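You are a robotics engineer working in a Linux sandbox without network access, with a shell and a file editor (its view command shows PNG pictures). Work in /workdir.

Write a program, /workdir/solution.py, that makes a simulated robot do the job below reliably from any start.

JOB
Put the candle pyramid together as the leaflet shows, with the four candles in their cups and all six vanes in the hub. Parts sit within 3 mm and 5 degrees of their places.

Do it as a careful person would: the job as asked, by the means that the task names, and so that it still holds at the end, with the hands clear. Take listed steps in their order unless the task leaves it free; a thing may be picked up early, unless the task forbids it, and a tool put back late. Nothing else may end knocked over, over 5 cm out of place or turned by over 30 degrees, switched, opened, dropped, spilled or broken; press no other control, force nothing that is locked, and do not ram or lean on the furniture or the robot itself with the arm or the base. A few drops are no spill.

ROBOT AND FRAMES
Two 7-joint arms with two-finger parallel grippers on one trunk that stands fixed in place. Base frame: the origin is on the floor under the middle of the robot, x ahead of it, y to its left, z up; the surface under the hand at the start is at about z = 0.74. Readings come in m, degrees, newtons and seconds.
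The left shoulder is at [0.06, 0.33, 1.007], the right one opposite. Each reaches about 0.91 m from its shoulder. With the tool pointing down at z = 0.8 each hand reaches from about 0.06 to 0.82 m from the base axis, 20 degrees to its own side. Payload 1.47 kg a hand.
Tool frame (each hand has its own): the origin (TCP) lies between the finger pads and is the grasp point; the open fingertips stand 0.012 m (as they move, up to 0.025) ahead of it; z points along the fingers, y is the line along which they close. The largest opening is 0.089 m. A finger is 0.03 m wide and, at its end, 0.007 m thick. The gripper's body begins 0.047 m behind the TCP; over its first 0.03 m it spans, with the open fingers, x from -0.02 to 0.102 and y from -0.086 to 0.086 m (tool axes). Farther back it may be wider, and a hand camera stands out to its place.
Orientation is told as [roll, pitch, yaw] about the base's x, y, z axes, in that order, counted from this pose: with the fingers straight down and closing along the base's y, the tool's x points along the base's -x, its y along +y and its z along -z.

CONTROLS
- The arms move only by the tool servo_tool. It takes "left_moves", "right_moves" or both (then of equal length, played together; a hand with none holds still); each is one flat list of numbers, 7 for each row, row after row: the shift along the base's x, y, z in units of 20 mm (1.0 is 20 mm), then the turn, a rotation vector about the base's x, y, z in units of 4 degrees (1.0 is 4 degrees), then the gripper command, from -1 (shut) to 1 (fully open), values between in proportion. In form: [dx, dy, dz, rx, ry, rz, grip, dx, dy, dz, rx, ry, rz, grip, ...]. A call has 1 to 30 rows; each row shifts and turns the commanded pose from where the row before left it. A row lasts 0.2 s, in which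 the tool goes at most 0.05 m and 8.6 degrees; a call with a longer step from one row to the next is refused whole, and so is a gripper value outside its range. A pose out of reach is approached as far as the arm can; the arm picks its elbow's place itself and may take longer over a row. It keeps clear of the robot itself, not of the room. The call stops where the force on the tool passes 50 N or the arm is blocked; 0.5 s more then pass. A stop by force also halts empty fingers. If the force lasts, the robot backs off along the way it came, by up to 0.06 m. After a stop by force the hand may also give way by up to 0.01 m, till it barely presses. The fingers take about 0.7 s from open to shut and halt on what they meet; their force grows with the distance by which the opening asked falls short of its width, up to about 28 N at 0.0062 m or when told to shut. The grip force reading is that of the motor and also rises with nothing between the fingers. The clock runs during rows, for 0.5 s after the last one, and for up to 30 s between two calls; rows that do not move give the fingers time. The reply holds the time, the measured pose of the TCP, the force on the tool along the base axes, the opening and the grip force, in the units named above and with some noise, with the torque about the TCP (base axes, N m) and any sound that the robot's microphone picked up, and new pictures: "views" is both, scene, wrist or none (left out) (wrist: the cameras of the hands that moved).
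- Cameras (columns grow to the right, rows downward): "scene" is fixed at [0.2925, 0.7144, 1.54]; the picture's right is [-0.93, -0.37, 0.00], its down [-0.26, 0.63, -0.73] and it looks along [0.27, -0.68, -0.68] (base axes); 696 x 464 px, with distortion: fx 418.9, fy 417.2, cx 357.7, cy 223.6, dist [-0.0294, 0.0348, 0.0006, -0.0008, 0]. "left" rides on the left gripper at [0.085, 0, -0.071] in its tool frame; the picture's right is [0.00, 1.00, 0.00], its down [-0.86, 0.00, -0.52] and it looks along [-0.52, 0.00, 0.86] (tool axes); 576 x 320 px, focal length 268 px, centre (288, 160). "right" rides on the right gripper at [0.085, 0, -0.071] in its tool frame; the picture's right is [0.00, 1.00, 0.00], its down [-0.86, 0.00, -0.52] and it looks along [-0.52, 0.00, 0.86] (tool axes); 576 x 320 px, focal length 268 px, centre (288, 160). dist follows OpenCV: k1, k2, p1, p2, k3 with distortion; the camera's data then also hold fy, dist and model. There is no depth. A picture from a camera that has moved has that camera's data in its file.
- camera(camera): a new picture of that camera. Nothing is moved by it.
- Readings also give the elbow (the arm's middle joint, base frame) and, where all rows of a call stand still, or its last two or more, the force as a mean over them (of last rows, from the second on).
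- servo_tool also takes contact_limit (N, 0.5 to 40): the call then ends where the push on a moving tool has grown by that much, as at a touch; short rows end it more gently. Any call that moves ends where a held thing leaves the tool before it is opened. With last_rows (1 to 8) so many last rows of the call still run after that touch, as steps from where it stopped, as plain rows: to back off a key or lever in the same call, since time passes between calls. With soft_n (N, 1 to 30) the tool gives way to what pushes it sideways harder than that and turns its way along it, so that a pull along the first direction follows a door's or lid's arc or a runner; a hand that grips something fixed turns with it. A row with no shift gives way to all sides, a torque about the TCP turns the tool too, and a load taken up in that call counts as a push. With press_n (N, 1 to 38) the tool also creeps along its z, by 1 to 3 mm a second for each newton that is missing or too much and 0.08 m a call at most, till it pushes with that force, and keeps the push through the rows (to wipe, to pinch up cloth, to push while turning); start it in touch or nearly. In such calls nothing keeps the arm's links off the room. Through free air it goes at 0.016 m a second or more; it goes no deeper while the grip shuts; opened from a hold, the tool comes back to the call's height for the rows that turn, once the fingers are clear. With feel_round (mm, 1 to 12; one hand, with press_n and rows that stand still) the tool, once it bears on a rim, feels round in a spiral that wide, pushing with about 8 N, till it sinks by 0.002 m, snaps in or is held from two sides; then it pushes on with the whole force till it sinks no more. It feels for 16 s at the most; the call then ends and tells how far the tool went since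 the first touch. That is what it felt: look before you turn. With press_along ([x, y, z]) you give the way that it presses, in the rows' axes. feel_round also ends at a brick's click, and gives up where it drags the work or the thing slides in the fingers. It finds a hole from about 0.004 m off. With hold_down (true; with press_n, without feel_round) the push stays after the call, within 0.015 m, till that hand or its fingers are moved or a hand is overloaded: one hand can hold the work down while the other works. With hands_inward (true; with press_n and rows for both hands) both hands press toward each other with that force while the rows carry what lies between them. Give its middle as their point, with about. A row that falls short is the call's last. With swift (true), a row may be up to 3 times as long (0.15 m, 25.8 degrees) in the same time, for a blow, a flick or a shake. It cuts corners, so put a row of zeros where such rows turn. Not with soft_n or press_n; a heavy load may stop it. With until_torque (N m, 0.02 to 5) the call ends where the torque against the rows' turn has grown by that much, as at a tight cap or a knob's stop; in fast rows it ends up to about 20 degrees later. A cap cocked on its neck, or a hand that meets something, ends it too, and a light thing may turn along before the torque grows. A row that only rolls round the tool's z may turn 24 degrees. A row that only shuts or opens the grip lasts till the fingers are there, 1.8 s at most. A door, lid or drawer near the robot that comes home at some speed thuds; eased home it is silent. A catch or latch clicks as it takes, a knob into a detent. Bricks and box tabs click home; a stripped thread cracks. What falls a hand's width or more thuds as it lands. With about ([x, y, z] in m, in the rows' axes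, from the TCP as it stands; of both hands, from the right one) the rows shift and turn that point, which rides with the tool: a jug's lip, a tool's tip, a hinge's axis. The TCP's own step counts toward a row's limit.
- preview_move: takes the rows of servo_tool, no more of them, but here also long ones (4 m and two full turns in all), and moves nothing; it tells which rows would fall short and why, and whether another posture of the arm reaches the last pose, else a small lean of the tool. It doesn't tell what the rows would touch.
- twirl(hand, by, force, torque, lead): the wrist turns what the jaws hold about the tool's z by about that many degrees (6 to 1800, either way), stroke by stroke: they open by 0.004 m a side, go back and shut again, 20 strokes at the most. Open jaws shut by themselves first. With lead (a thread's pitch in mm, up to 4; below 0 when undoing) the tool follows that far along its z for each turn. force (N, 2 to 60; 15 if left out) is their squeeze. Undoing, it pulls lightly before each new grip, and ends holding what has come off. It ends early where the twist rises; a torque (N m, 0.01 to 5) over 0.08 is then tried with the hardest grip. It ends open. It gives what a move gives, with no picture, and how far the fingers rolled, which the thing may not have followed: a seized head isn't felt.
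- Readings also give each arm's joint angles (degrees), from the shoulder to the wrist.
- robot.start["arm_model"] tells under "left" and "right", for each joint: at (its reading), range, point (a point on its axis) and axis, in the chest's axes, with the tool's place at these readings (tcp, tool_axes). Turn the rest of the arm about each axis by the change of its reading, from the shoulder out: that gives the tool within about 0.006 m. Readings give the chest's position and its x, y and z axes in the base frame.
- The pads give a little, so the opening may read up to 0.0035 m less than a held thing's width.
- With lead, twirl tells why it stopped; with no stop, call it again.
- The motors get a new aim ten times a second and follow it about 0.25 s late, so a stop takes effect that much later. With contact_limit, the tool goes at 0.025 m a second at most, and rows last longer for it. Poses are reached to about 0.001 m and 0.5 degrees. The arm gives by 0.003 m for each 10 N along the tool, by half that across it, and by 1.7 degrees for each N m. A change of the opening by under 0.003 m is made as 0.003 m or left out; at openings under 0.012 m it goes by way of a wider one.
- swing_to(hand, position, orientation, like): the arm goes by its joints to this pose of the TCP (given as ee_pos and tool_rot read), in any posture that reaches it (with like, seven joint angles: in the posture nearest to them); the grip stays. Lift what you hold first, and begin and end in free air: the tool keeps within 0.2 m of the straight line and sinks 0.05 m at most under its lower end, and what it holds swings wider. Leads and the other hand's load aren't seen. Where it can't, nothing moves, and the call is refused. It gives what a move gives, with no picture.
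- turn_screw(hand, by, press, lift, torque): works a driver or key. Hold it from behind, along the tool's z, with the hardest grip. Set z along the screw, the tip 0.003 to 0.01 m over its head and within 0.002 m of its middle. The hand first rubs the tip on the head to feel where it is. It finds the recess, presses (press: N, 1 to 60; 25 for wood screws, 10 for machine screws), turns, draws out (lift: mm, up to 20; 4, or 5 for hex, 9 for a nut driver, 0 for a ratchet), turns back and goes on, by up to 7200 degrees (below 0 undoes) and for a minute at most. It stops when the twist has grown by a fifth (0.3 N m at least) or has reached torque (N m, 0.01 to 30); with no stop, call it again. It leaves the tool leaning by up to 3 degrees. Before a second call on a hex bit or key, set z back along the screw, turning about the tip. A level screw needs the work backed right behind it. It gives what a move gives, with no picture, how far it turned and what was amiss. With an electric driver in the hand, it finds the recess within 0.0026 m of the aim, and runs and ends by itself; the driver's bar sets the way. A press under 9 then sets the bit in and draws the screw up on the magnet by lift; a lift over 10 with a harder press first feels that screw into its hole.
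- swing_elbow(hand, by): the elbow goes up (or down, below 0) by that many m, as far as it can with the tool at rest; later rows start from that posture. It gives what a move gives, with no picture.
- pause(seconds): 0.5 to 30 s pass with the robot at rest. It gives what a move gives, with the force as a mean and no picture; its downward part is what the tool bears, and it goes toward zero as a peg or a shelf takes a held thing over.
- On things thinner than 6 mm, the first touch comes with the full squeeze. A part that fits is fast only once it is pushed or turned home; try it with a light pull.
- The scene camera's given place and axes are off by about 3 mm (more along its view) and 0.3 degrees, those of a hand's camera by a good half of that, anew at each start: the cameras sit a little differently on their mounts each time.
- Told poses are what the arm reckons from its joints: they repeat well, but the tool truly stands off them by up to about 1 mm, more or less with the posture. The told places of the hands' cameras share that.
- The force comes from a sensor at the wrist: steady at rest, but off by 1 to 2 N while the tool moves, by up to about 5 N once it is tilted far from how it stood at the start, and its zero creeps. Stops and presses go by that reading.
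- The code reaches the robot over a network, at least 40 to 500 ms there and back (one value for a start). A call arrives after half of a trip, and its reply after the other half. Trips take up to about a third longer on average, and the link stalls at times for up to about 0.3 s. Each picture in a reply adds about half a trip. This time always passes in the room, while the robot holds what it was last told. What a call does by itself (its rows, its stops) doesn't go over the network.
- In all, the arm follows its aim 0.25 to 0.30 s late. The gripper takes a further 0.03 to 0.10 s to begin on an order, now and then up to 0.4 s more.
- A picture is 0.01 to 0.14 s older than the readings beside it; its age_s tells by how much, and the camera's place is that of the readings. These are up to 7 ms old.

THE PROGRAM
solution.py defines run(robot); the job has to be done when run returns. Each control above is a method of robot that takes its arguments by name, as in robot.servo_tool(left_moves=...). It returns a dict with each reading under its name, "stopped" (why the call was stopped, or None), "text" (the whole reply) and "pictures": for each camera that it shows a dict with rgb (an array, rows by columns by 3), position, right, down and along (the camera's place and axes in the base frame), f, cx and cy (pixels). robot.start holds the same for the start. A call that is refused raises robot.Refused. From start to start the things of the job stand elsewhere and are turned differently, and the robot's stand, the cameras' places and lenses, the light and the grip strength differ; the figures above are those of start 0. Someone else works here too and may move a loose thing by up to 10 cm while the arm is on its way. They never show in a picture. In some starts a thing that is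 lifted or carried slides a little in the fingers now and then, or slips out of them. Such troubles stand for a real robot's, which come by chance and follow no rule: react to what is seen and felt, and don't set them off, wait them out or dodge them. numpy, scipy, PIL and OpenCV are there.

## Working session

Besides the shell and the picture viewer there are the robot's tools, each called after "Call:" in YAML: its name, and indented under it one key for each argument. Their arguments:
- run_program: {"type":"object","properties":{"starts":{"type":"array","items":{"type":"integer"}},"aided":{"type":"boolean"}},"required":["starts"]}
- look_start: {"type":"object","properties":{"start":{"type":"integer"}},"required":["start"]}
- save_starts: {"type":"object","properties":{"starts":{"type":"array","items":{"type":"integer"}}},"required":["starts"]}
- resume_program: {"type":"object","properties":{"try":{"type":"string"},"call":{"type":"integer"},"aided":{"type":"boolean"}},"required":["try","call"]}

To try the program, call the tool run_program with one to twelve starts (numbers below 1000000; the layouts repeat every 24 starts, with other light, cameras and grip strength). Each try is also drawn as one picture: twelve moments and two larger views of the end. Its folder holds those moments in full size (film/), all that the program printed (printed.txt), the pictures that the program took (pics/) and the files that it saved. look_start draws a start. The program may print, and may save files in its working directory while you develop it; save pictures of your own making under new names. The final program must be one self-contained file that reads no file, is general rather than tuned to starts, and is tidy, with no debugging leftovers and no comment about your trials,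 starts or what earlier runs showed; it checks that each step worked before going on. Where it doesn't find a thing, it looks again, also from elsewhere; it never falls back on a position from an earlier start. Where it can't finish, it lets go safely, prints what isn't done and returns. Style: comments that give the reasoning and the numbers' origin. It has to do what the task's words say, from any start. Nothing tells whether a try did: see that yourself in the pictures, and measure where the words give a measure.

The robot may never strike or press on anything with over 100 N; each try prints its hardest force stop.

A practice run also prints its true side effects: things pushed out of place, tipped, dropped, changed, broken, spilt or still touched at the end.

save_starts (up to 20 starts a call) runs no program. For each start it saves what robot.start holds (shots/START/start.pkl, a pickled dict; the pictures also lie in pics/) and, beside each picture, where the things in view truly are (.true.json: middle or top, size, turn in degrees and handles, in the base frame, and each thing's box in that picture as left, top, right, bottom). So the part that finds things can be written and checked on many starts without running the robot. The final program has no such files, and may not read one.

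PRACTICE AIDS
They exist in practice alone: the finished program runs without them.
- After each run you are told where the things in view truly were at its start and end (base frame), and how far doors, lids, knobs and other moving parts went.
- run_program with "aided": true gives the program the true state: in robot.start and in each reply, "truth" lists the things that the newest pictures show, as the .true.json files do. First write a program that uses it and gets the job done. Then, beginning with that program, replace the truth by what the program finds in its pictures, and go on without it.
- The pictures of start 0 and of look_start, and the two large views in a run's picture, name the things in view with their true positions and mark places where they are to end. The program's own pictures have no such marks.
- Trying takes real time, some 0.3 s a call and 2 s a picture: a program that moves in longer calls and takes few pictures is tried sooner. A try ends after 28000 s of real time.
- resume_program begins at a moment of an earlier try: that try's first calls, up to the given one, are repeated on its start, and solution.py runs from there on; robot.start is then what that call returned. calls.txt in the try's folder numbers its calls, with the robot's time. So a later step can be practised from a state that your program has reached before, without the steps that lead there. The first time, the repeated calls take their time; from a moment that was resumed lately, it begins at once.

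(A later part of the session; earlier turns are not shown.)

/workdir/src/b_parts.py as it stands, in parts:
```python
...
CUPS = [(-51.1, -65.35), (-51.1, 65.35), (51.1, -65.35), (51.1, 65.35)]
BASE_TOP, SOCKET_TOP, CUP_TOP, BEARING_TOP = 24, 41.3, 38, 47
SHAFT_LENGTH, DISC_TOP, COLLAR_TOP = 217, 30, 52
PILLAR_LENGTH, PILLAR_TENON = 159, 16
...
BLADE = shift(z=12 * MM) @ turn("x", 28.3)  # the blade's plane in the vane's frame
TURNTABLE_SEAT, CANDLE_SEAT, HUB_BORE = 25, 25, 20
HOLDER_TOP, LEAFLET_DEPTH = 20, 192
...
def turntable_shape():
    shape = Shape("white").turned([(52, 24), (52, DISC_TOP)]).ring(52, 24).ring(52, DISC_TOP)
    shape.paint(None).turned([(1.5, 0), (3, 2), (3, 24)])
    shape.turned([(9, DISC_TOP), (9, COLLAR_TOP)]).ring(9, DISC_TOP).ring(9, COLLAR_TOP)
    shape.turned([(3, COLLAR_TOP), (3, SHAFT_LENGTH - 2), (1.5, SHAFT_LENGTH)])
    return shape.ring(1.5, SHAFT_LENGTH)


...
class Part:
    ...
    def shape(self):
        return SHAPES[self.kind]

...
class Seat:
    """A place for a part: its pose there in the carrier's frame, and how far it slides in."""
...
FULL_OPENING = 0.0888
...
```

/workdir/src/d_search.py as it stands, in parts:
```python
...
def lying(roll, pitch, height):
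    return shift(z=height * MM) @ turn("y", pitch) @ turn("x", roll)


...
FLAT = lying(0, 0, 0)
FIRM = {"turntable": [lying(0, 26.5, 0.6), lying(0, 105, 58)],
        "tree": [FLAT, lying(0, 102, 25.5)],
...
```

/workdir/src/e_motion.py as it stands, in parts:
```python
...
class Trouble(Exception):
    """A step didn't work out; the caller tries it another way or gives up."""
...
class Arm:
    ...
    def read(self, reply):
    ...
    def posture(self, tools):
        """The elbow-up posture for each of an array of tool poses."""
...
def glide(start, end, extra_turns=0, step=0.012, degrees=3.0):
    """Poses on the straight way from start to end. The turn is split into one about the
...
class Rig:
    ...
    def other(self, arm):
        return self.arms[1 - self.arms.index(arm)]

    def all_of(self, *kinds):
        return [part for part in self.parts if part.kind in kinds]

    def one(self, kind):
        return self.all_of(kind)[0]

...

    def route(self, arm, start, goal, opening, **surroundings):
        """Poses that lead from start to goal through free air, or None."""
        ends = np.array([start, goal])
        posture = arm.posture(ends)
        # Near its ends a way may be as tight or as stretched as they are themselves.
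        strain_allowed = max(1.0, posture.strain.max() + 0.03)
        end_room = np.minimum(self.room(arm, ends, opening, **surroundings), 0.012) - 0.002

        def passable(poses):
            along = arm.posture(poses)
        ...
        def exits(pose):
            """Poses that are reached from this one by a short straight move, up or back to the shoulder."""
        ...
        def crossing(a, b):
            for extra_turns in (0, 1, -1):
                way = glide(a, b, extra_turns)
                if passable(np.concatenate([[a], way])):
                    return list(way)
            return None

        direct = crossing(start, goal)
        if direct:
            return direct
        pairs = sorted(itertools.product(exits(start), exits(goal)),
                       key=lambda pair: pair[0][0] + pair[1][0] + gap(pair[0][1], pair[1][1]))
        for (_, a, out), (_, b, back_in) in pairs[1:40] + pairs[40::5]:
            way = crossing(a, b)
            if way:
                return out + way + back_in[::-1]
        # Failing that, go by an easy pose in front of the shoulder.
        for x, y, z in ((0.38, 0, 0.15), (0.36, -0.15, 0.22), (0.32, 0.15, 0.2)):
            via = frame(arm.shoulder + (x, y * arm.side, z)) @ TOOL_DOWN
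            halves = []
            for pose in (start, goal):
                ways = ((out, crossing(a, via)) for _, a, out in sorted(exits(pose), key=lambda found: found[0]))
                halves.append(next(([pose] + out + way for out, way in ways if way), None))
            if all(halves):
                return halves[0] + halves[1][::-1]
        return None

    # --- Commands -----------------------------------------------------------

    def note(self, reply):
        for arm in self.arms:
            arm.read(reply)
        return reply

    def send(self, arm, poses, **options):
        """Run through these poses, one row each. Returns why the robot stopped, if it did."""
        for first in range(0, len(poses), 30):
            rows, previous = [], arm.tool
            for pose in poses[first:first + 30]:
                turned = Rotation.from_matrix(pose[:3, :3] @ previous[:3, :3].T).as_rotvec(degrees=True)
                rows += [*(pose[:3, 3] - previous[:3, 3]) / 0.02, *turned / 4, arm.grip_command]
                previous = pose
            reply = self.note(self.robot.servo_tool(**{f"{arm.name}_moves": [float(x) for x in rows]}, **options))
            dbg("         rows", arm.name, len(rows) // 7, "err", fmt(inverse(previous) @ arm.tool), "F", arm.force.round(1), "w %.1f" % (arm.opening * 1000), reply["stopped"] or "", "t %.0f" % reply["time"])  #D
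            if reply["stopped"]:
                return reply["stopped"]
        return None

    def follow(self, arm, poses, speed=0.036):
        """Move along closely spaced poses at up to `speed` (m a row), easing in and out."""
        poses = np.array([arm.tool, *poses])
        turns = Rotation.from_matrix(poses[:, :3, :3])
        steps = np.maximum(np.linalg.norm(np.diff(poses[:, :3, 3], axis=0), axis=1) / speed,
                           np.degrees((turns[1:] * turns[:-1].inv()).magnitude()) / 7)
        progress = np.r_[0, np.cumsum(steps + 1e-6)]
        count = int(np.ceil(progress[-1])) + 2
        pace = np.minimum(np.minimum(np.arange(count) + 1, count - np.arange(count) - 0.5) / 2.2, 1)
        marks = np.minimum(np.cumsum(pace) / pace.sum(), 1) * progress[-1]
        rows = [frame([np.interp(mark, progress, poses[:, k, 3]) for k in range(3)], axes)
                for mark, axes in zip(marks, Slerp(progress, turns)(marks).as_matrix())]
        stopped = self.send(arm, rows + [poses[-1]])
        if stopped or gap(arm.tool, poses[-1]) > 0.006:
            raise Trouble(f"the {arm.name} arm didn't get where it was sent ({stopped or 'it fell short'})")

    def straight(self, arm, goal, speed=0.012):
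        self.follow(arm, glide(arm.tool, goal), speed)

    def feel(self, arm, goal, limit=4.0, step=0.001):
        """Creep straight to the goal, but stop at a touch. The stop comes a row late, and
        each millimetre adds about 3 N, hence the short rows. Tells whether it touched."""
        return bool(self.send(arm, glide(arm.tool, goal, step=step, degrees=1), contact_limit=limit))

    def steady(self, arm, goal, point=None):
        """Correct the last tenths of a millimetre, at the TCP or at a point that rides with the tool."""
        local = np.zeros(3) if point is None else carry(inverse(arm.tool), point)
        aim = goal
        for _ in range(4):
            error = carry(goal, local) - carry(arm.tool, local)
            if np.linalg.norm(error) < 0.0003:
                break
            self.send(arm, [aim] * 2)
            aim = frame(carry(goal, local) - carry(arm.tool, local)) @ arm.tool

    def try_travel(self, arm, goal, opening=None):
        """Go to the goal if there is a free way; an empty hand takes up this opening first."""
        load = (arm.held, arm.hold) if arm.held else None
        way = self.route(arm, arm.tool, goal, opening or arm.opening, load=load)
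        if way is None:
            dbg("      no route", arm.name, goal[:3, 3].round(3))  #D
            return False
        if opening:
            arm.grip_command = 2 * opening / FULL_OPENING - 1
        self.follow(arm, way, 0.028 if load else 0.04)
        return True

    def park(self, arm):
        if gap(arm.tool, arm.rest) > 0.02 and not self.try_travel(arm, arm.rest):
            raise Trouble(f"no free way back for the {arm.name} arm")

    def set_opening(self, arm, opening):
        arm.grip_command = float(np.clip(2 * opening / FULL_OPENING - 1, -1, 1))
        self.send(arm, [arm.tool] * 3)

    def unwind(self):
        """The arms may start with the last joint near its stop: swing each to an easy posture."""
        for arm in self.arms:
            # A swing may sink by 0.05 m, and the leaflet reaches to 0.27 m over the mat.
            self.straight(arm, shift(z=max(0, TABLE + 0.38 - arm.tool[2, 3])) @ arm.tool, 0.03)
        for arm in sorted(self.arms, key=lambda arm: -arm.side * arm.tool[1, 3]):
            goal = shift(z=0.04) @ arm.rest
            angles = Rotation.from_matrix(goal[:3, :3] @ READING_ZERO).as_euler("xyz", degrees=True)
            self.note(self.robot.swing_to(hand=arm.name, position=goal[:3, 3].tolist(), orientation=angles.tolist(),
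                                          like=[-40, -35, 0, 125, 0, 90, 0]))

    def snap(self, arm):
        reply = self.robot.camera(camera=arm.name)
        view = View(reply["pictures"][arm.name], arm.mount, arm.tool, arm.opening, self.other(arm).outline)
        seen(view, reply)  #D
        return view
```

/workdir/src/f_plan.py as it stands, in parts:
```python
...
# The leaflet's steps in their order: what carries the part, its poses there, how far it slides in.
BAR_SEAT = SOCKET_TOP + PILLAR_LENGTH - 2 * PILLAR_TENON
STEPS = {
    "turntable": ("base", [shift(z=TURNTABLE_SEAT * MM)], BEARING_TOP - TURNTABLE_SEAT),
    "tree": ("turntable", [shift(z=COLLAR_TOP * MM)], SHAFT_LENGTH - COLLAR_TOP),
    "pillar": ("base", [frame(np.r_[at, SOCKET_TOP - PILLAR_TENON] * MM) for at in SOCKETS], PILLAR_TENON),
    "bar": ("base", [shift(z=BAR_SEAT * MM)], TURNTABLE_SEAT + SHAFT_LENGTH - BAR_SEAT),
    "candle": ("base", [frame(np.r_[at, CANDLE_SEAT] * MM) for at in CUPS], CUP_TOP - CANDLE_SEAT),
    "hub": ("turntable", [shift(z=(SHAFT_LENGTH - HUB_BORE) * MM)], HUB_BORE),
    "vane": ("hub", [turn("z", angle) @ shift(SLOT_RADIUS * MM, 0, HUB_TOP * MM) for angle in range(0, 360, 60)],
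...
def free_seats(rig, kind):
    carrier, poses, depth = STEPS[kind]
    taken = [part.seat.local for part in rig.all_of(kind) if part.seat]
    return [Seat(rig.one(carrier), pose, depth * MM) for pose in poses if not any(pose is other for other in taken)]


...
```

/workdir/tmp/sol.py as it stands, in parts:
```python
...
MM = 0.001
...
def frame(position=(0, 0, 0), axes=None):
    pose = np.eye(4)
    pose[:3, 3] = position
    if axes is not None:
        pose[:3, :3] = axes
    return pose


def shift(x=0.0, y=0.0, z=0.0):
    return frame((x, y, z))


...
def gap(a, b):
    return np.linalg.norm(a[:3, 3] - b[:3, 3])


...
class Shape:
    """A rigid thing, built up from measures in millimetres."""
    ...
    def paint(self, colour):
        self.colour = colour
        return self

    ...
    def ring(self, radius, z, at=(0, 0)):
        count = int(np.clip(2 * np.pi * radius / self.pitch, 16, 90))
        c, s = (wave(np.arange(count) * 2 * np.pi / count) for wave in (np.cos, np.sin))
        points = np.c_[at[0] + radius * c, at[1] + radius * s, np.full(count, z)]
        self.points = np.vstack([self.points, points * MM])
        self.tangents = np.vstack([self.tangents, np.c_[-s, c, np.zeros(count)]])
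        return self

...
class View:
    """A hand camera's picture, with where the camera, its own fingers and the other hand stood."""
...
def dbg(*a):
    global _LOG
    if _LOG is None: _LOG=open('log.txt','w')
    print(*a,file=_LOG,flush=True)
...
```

View /workdir/tmp/v.png

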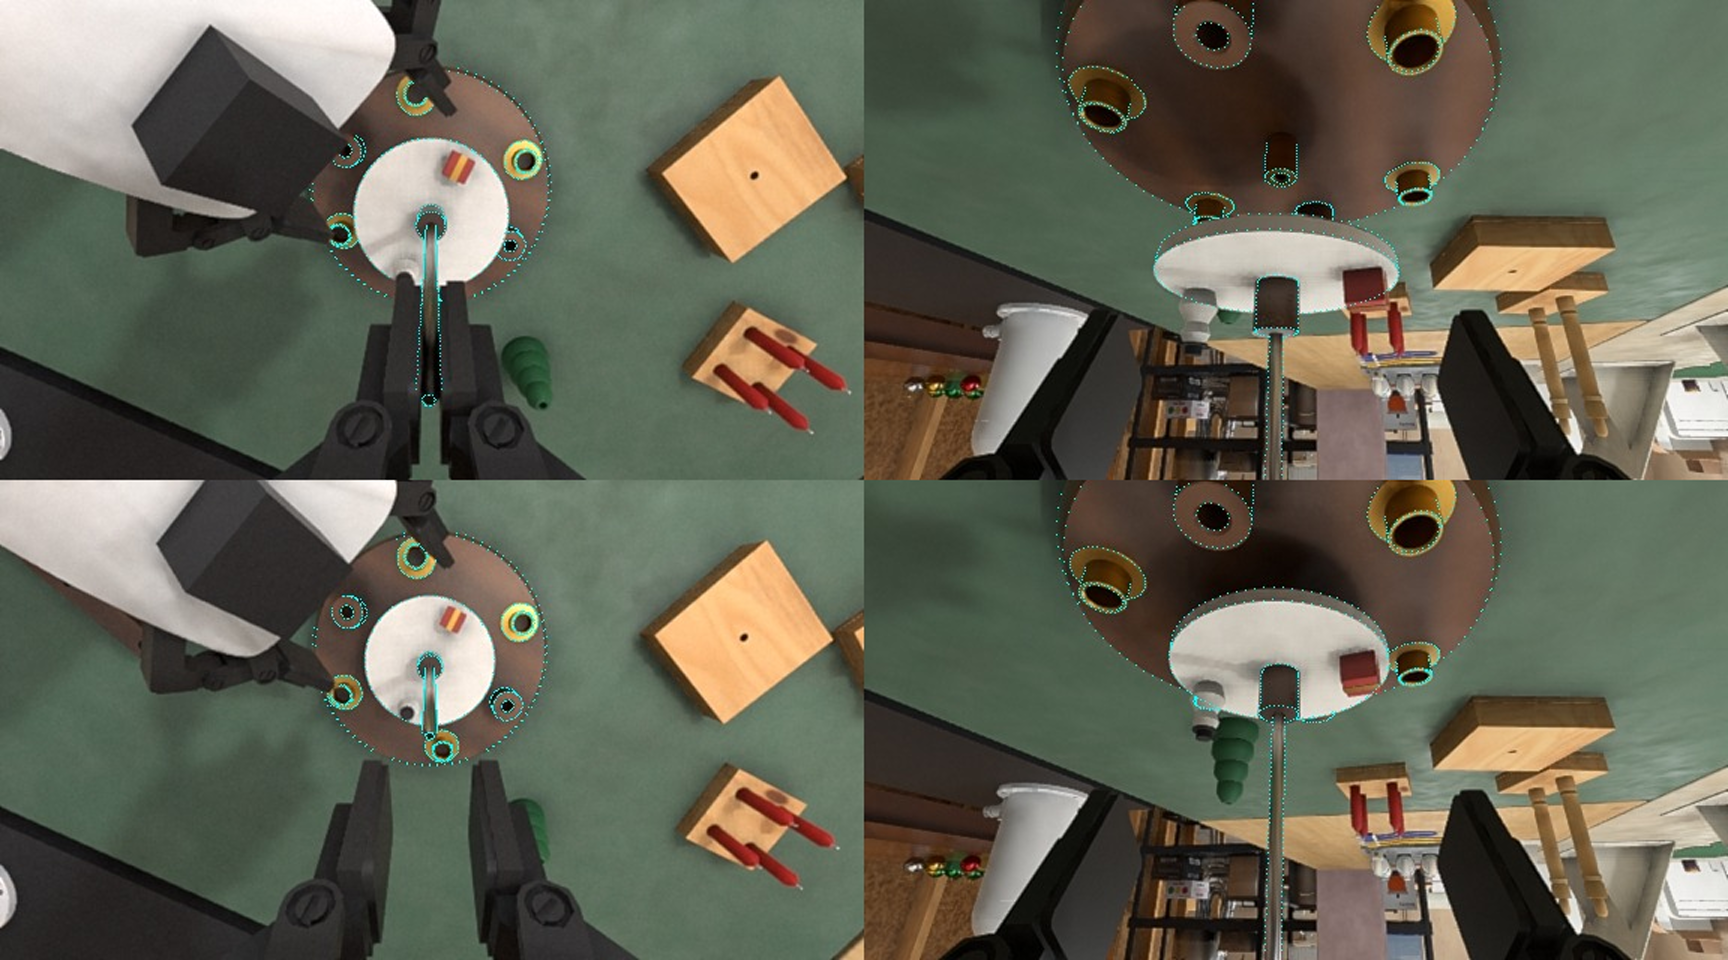

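```bash
cd /workdir && grep -n "TROUBLE\|^take\|SEATED\|CHECK" runs/012_start11/log.txt | cut -c1-170; n=$(grep -n "TROUBLE" runs/012_start11/log.txt | head -1 | cut -d: -f1); sed -n "$((n-16)),$((n+3))p" runs/012_start11/log.txt | cut -c1-330; cat runs/012_start11/printed.txt | cut -c1-400
```

```text
180:CHECKPOINT 0 cpu 22
182:take turntable right price 0.1 grip [-1.7, 1.0, 205.9, 168.8, -45.2, 22.2] w 6  
224:   SEATED turntable [0.0, 0.2, 0.9, 0.0, 0.0, -0.2] 0.81275105
226:CHECKPOINT 1 cpu 24
230:take tree left price 1.7 grip [-5.7, 3.3, 64.3, 35.2, 131.2, -14.6] w 32  
291:   SEATED tree [-0.7, 0.2, -0.3, 0.7, 1.0, -0.1] 0.6988771
293:CHECKPOINT 2 cpu 27
297:take pillar right price 0.2 grip [-3.9, 2.2, 145.1, 39.0, 145.5, -10.4] w 18  
340:   SEATED pillar [-0.2, 0.3, 0.7, 0.8, 2.4, -0.2] 0.117721
342:CHECKPOINT 3 cpu 30
344:take pillar right price 0.2 grip [-3.9, 2.2, 145.1, 39.0, 145.5, -10.4] w 18  
384:   SEATED pillar [0.1, -0.5, -1.2, -0.1, 0.1, 0.1] 0.71657073
386:CHECKPOINT 4 cpu 33
390:take bar left price 1.4 grip [46.4, 0.0, 30.3, 178.5, 0.0, -23.5] w 24  
402:TROUBLE the left arm didn't get where it was sent (stopped in row 5 (left hand): the held thing left the tool; the commanded pose is now the measured one)
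477:CHECKPOINT 3 cpu 41
479:take pillar right price 5.8 grip [-18.0, 0.0, 131.0, 127.3, 0.0, 127.3] w 18  
522:   SEATED pillar [-0.1, 0.0, -1.1, 0.0, 0.0, 0.6] 0.7518692
525:CHECKPOINT 4 cpu 44
528:take bar left price 1.5 grip [46.4, 0.0, 30.3, 178.5, 0.0, -23.5] w 24  
584:   SEATED bar [-0.4, 0.3, -1.6, 1.2, 0.0, -0.1] 0.83261114
586:CHECKPOINT 5 cpu 47
589:take candle right price 0.4 grip [1.9, -0.5, 66.0, -175.0, 23.0, 23.0] w 14  
628:   SEATED candle [0.8, -0.1, -1.4, 0.2, -0.5, 0.3] 0.9004238
630:CHECKPOINT 6 cpu 52
633:take candle right price 0.3 grip [-0.5, -1.9, 66.0, -102.0, 132.9, 13.4] w 14  
678:   SEATED candle [0.7, 0.8, -2.6, -1.3, -0.4, 0.7] 0.82231104
681:CHECKPOINT 7 cpu 60
683:take candle right price 0.2 grip [1.0, -1.7, 66.0, -148.4, 85.7, 19.5] w 14  
723:   SEATED candle [-0.1, -0.3, -1.7, -0.2, 0.2, 0.1] 0.9412396
725:CHECKPOINT 8 cpu 64
727:take candle right price 1.3 grip [-2.3, -3.9, 67.2, -76.4, 132.3, 20.5] w 14  
767:   SEATED candle [0.2, -0.4, -1.7, -0.7, 0.1, 0.2] 0.79546297
769:CHECKPOINT 9 cpu 66
772:take hub left price 0.2 grip [1.9, -0.5, 54.0, -175.0, 23.0, 23.0] w 20  
915:TROUBLE the hub wouldn't go into its seat
983:CHECKPOINT 9 cpu 79
985:take hub right price 0.2 grip [1.0, -1.7, 54.0, -148.4, 85.7, 19.5] w 20  
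1059:   SEATED hub [30.8, 24.9, -25.4, -3.1, 3.4, -2.1] 0.18636788
1061:CHECKPOINT 10 cpu 84
1065:take vane left price 3.8 grip [84.4, -22.7, -0.2, 19.4, -87.8, -147.0] w 2 second 
1082:TROUBLE the left arm didn't get where it was sent (it fell short)
CHECKPOINT 4 cpu 33
         rows right 30 err [-0.2, -1.0, 0.5, 0.2, 0.2, 0.0] F [-0.2  0.3  0.1] w 35.6  t 344
         rows right 3 err [-0.4, 0.6, 0.0, -0.1, -0.1, -0.1] F [-0.4  0.3 -0.1] w 35.6  t 346
         rows left 12 err [-0.8, -0.3, 0.0, 0.0, 0.1, 0.2] F [0.4 0.1 0.3] w 46.0  t 349
take bar left price 1.4 grip [46.4, 0.0, 30.3, 178.5, 0.0, -23.5] w 24  
    fit 23 views [53] offs []
       bar       sup 0.88 n 286 fill 0.99 d [-0.2, -0.2, 1.0, 0.0, 0.0, 0.4] T [0.1, -0.7, 1.2] tilt 0.1/0.0
         rows left 6 err [0.5, 0.3, -0.2, 0.0, 0.1, -0.2] F [0.3 0.7 0.3] w 46.0  t 351
         rows left 2 err [0.5, 0.4, -0.3, 0.1, 0.1, 0.3] F [0.1 0.6 0. ] w 46.0  t 352
         rows left 2 err [-0.2, -0.4, -0.3, 0.0, 0.0, 0.0] F [0.1 0.4 0.3] w 46.0  t 353
         rows left 2 err [0.2, -0.3, 1.1, 0.0, 0.0, 0.0] F [0.2 0.6 0.2] w 46.0  t 354
         rows left 2 err [-0.6, 0.5, -0.1, 0.0, 0.0, 0.0] F [0.  0.4 0.4] w 46.0  t 355
         rows left 12 err [0.0, 0.0, -0.3, -0.3, -0.4, -0.1] F [0.5 0.6 0.3] w 46.0  t 358
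         rows left 3 err [0.2, 0.1, -0.2, 0.0, 0.0, 0.0] F [0.3 1.  0.9] w 24.0  t 359
         rows left 9 err [-0.1, 0.1, -0.1, 0.0, 0.1, 0.0] F [ 0.3  0.3 -0.2] w 24.0  t 362
         rows left 19 err [270.4, -84.3, 92.1, 3.0, 0.0, 9.9] F [0.3 0.7 0.7] w 0.0 stopped in row 5 (left hand): the held thing left the tool; the commanded pose is now the measured one t 364
TROUBLE the left arm didn't get where it was sent (stopped in row 5 (left hand): the held thing left the tool; the commanded pose is now the measured one)
         rows left 27 err [0.3, -0.3, 1.5, -0.2, 0.1, -0.2] F [-1.2  0.4 -1.1] w 0.0  t 371
         rows left 9 err [0.1, -0.3, -0.3, -0.1, 0.1, 0.2] F [-0.9  0.3 -0.8] w 0.0  t 374
         rows left 13 err [0.0, -0.7, -1.3, 0.4, 0.0, 0.1] F [-0.9  0.4 -1. ] w 0.0  t 377
the left arm didn't get where it was sent (stopped in row 5 (left hand): the held thing left the tool; the commanded pose is now the measured one)
the hub wouldn't go into its seat
the left arm didn't get where it was sent (it fell short)
```

```bash
cd /workdir && head -5 runs/016_start11/calls.txt | cut -c1-200; tail -2 runs/012_start11/calls.txt | cut -c1-200; python3 - <<'E'
import re
def sub(path, old, new, count=1):
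    s=open(path).read()
    assert old in s, (path, old[:60])
    open(path,'w').write(s.replace(old,new,count))
P='src/b_parts.py'
sub(P,'SHAFT_LENGTH, DISC_TOP, COLLAR_TOP = 217, 30, 52','SHAFT_LENGTH, DISC_BOTTOM, DISC_TOP, COLLAR_TOP = 217, 26, 32, 54')
sub(P,'TURNTABLE_SEAT, CANDLE_SEAT, HUB_BORE = 25, 25, 20','HUB_BORE = 20')
sub(P,'''Shape("white").turned([(52, 24), (52, DISC_TOP)]).ring(52, 24).ring(52, DISC_TOP)
    shape.paint(None).turned([(1.5, 0), (3, 2), (3, 24)])''','''Shape("white").turned([(52, DISC_BOTTOM), (52, DISC_TOP)]).ring(52, DISC_BOTTOM).ring(52, DISC_TOP)
    shape.paint(None).turned([(1.5, 0), (3, 2), (3, DISC_BOTTOM)])''')
P='src/d_search.py'
sub(P,'[lying(0, 26.5, 0.6), lying(0, 105, 58)]','[lying(0, 27.5, 0.6), lying(0, 105.3, 58.5)]')
P='src/f_plan.py'
sub(P,'''BAR_SEAT = SOCKET_TOP + PILLAR_LENGTH - 2 * PILLAR_TENON
''','''BAR_SEAT = SOCKET_TOP + PILLAR_LENGTH - 2 * PILLAR_TENON
SHAFT_OVER_BAR = BASE_TOP + SHAFT_LENGTH - BAR_SEAT
''')
sub(P,'[shift(z=TURNTABLE_SEAT * MM)], BEARING_TOP - TURNTABLE_SEAT)','[shift(z=BASE_TOP * MM)], BEARING_TOP - BASE_TOP)')
sub(P,'TURNTABLE_SEAT + SHAFT_LENGTH - BAR_SEAT),','SHAFT_OVER_BAR),')
sub(P,'[frame(np.r_[at, CANDLE_SEAT] * MM) for at in CUPS], CUP_TOP - CANDLE_SEAT)','[frame(np.r_[at, BASE_TOP] * MM) for at in CUPS], CUP_TOP - BASE_TOP)')
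sub(P,'''    "hub": ("turntable", [shift(z=(SHAFT_LENGTH - HUB_BORE) * MM)], HUB_BORE),''','''    # The bar guides the shaft's top, and is much easier to see than the shaft itself.
    "hub": ("bar", [shift(z=(SHAFT_OVER_BAR - HUB_BORE) * MM)], HUB_BORE),''')
sub(P,'''    taken = [part.seat.local for part in rig.all_of(kind) if part.seat]
    return [Seat(rig.one(carrier), pose, depth * MM) for pose in poses if not any(pose is other for other in taken)]''',
'''    taken = [part.seat.local for part in rig.all_of(kind) if part.seat]
    return [Seat(rig.one(carrier), pose, depth * MM) for pose in poses if all(gap(pose, other) > MM for other in taken)]''')

P='src/e_motion.py'
s=open(P).read()
a=s.index('    def route(self, arm'); b=s.index('    # --- Commands')
r=s[a:b]
r=r.replace('def route(','def routes(').replace('"""Poses that lead from start to goal through free air, or None."""','"""Lists of poses that lead from start to goal through free air, the shortest first."""')
r=r.replace('''        if direct:
            return direct
''','''        if direct:
            yield direct
''')
r=r.replace('''        pairs = sorted(itertools.product(exits(start), exits(goal)),
                       key=lambda pair: pair[0][0] + pair[1][0] + gap(pair[0][1], pair[1][1]))
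        for (_, a, out), (_, b, back_in) in pairs[1:40] + pairs[40::5]:
            way = crossing(a, b)
            if way:
                return out + way + back_in[::-1]
''','''        outs = [sorted(exits(pose), key=lambda found: found[0]) for pose in ends]
        pairs = sorted(itertools.product(*outs), key=lambda pair: pair[0][0] + pair[1][0] + gap(pair[0][1], pair[1][1]))
        for (_, a, out), (_, b, back_in) in pairs[1:40] + pairs[40::5]:
            way = crossing(a, b)
            if way:
                yield out + way + back_in[::-1]
                break
''')
r=r.replace('''            for pose in (start, goal):
                ways = ((out, crossing(a, via)) for _, a, out in sorted(exits(pose), key=lambda found: found[0]))
''','''            for pose, found in zip(ends, outs):
                ways = ((out, crossing(a, via)) for _, a, out in found)
''')
r=r.replace('''                return halves[0] + halves[1][::-1]
        return None
''','''                yield halves[0] + halves[1][::-1]
''')
rest='''    # --- Commands -----------------------------------------------------------

    def note(self, reply):
        """Take in a reply's readings. A part that has slipped out has to be found again."""
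        for arm in self.arms:
            arm.read(reply)
        for arm in self.arms:
            # The thinnest thing held, a vane's blade, keeps the fingers 2 mm apart.
            if arm.held and arm.opening < MM:
                part, arm.held = arm.held, None
                self.parts.remove(part)
                raise Trouble(f"the {part.kind} has slipped out of the {arm.name} hand")
        return reply

    def rows(self, arm, poses):
        """The moves that lead through these poses, as an argument for the robot."""
        rows = []
        for previous, pose in zip([arm.tool, *poses], poses):
            turned = Rotation.from_matrix(pose[:3, :3] @ previous[:3, :3].T).as_rotvec(degrees=True)
            rows += [*(pose[:3, 3] - previous[:3, 3]) / 0.02, *turned / 4, arm.grip_command]
        return {f"{arm.name}_moves": np.round(rows, 5).tolist()}

    def send(self, arm, poses, **options):
        """Run through these poses, one row each. Returns why the robot stopped, if it did."""
        for first in range(0, len(poses), 30):
            reply = self.robot.servo_tool(**self.rows(arm, poses[first:first + 30]), **options)
            sent(self, arm, poses[first:first + 30], reply)  #D
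            if self.note(reply)["stopped"] or gap(arm.tool, poses[first:first + 30][-1]) > 0.006:
                return reply["stopped"] or "it fell short"
        return None

    def follow(self, arm, poses, speed):
        """Move along closely spaced poses at up to `speed` (m a row), easing in and out."""
        poses = np.array([arm.tool, *poses])
        turns = Rotation.from_matrix(poses[:, :3, :3])
        steps = np.maximum(np.linalg.norm(np.diff(poses[:, :3, 3], axis=0), axis=1) / speed,
                           np.degrees((turns[1:] * turns[:-1].inv()).magnitude()) / 7)
        progress = np.r_[0, np.cumsum(steps + 1e-6)]
        count = int(np.ceil(progress[-1])) + 2
        pace = np.minimum(np.minimum(np.arange(count) + 1, count - np.arange(count) - 0.5) / 2.2, 1)
        marks = np.minimum(np.cumsum(pace) / pace.sum(), 1) * progress[-1]
        rows = [frame([np.interp(mark, progress, poses[:, k, 3]) for k in range(3)], axes)
                for mark, axes in zip(marks, Slerp(progress, turns)(marks).as_matrix())]
        stopped = self.send(arm, rows + [poses[-1]])
        if stopped:
            raise Trouble(f"the {arm.name} arm didn't get where it was sent ({stopped})")

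    def straight(self, arm, goal, speed=0.012):
        self.follow(arm, glide(arm.tool, goal), speed)

    def feel(self, arm, offsets, limit=4.0):
        """Creep through these offsets from where the tool is, one row each, and tell whether a touch
        stopped it. The stop comes a row late and each millimetre adds 3 N, so rows are kept short."""
        return bool(self.send(arm, [frame(offset) @ arm.tool for offset in offsets], contact_limit=limit))

    def in_reach(self, arm, way):
        """Ask the robot, since its elbow isn't always where `posture` puts it."""
        poses = way[::-(len(way) // 30 + 1)][::-1]
        text = self.robot.preview_move(**self.rows(arm, poses))["text"]
        if "fall short" in text: dbg("      preview:", text[:300])  #D
        return "fall short" not in text

    def try_travel(self, arm, goal, opening=None):
        """Go to the goal if there is a free way; an empty hand takes up this opening first."""
        load = (arm.held, arm.hold) if arm.held else None
        ways = self.routes(arm, arm.tool, goal, opening or arm.opening, load=load)
        way = next((way for way in ways if self.in_reach(arm, way)), None)
        if way is None:
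            dbg("      no route", arm.name, goal[:3, 3].round(3))  #D
            return False
        if opening:
            arm.grip_command = 2 * opening / FULL_OPENING - 1
        self.follow(arm, way, 0.028 if load else 0.04)
        # The elbow tends to sag sideways on the way, where it wasn't planned for.
        if arm.elbow[2] < arm.posture(arm.tool[None]).elbow[0, 2] - 0.015:
            reply = self.robot.swing_elbow(hand=arm.name, by=0.2)
            sent(self, arm, [arm.tool], reply)  #D
            self.note(reply)
        return True

    def park(self, arm):
        if gap(arm.tool, arm.rest) > 0.02 and not self.try_travel(arm, arm.rest):
            raise Trouble(f"no free way back for the {arm.name} arm")

'''
c=s.index('    def set_opening')
s=s[:a]+r+rest+s[c:]
s=s.replace('''        reply = self.robot.camera(camera=arm.name)
        view = View(reply["pictures"][arm.name], arm.mount, arm.tool, arm.opening, self.other(arm).outline)
''','''        reply = self.robot.camera(camera=arm.name)
        view = View(reply["pictures"][arm.name], arm.mount, arm.tool, arm.opening, self.other(arm).outline)
''')
open(P,'w').write(s)
E
grep -n "camera" runs/012_start11/calls.txt | head -2 | cut -c1-200
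```

```text
1 1.8 s servo_tool
2 3.2 s servo_tool
3 7.2 s swing_to
4 10.8 s swing_to
5 10.8 s preview_move
630 1093.6 s servo_tool
631 1094.4 s servo_tool
10:10 19.0 s camera
12:12 21.1 s camera
```

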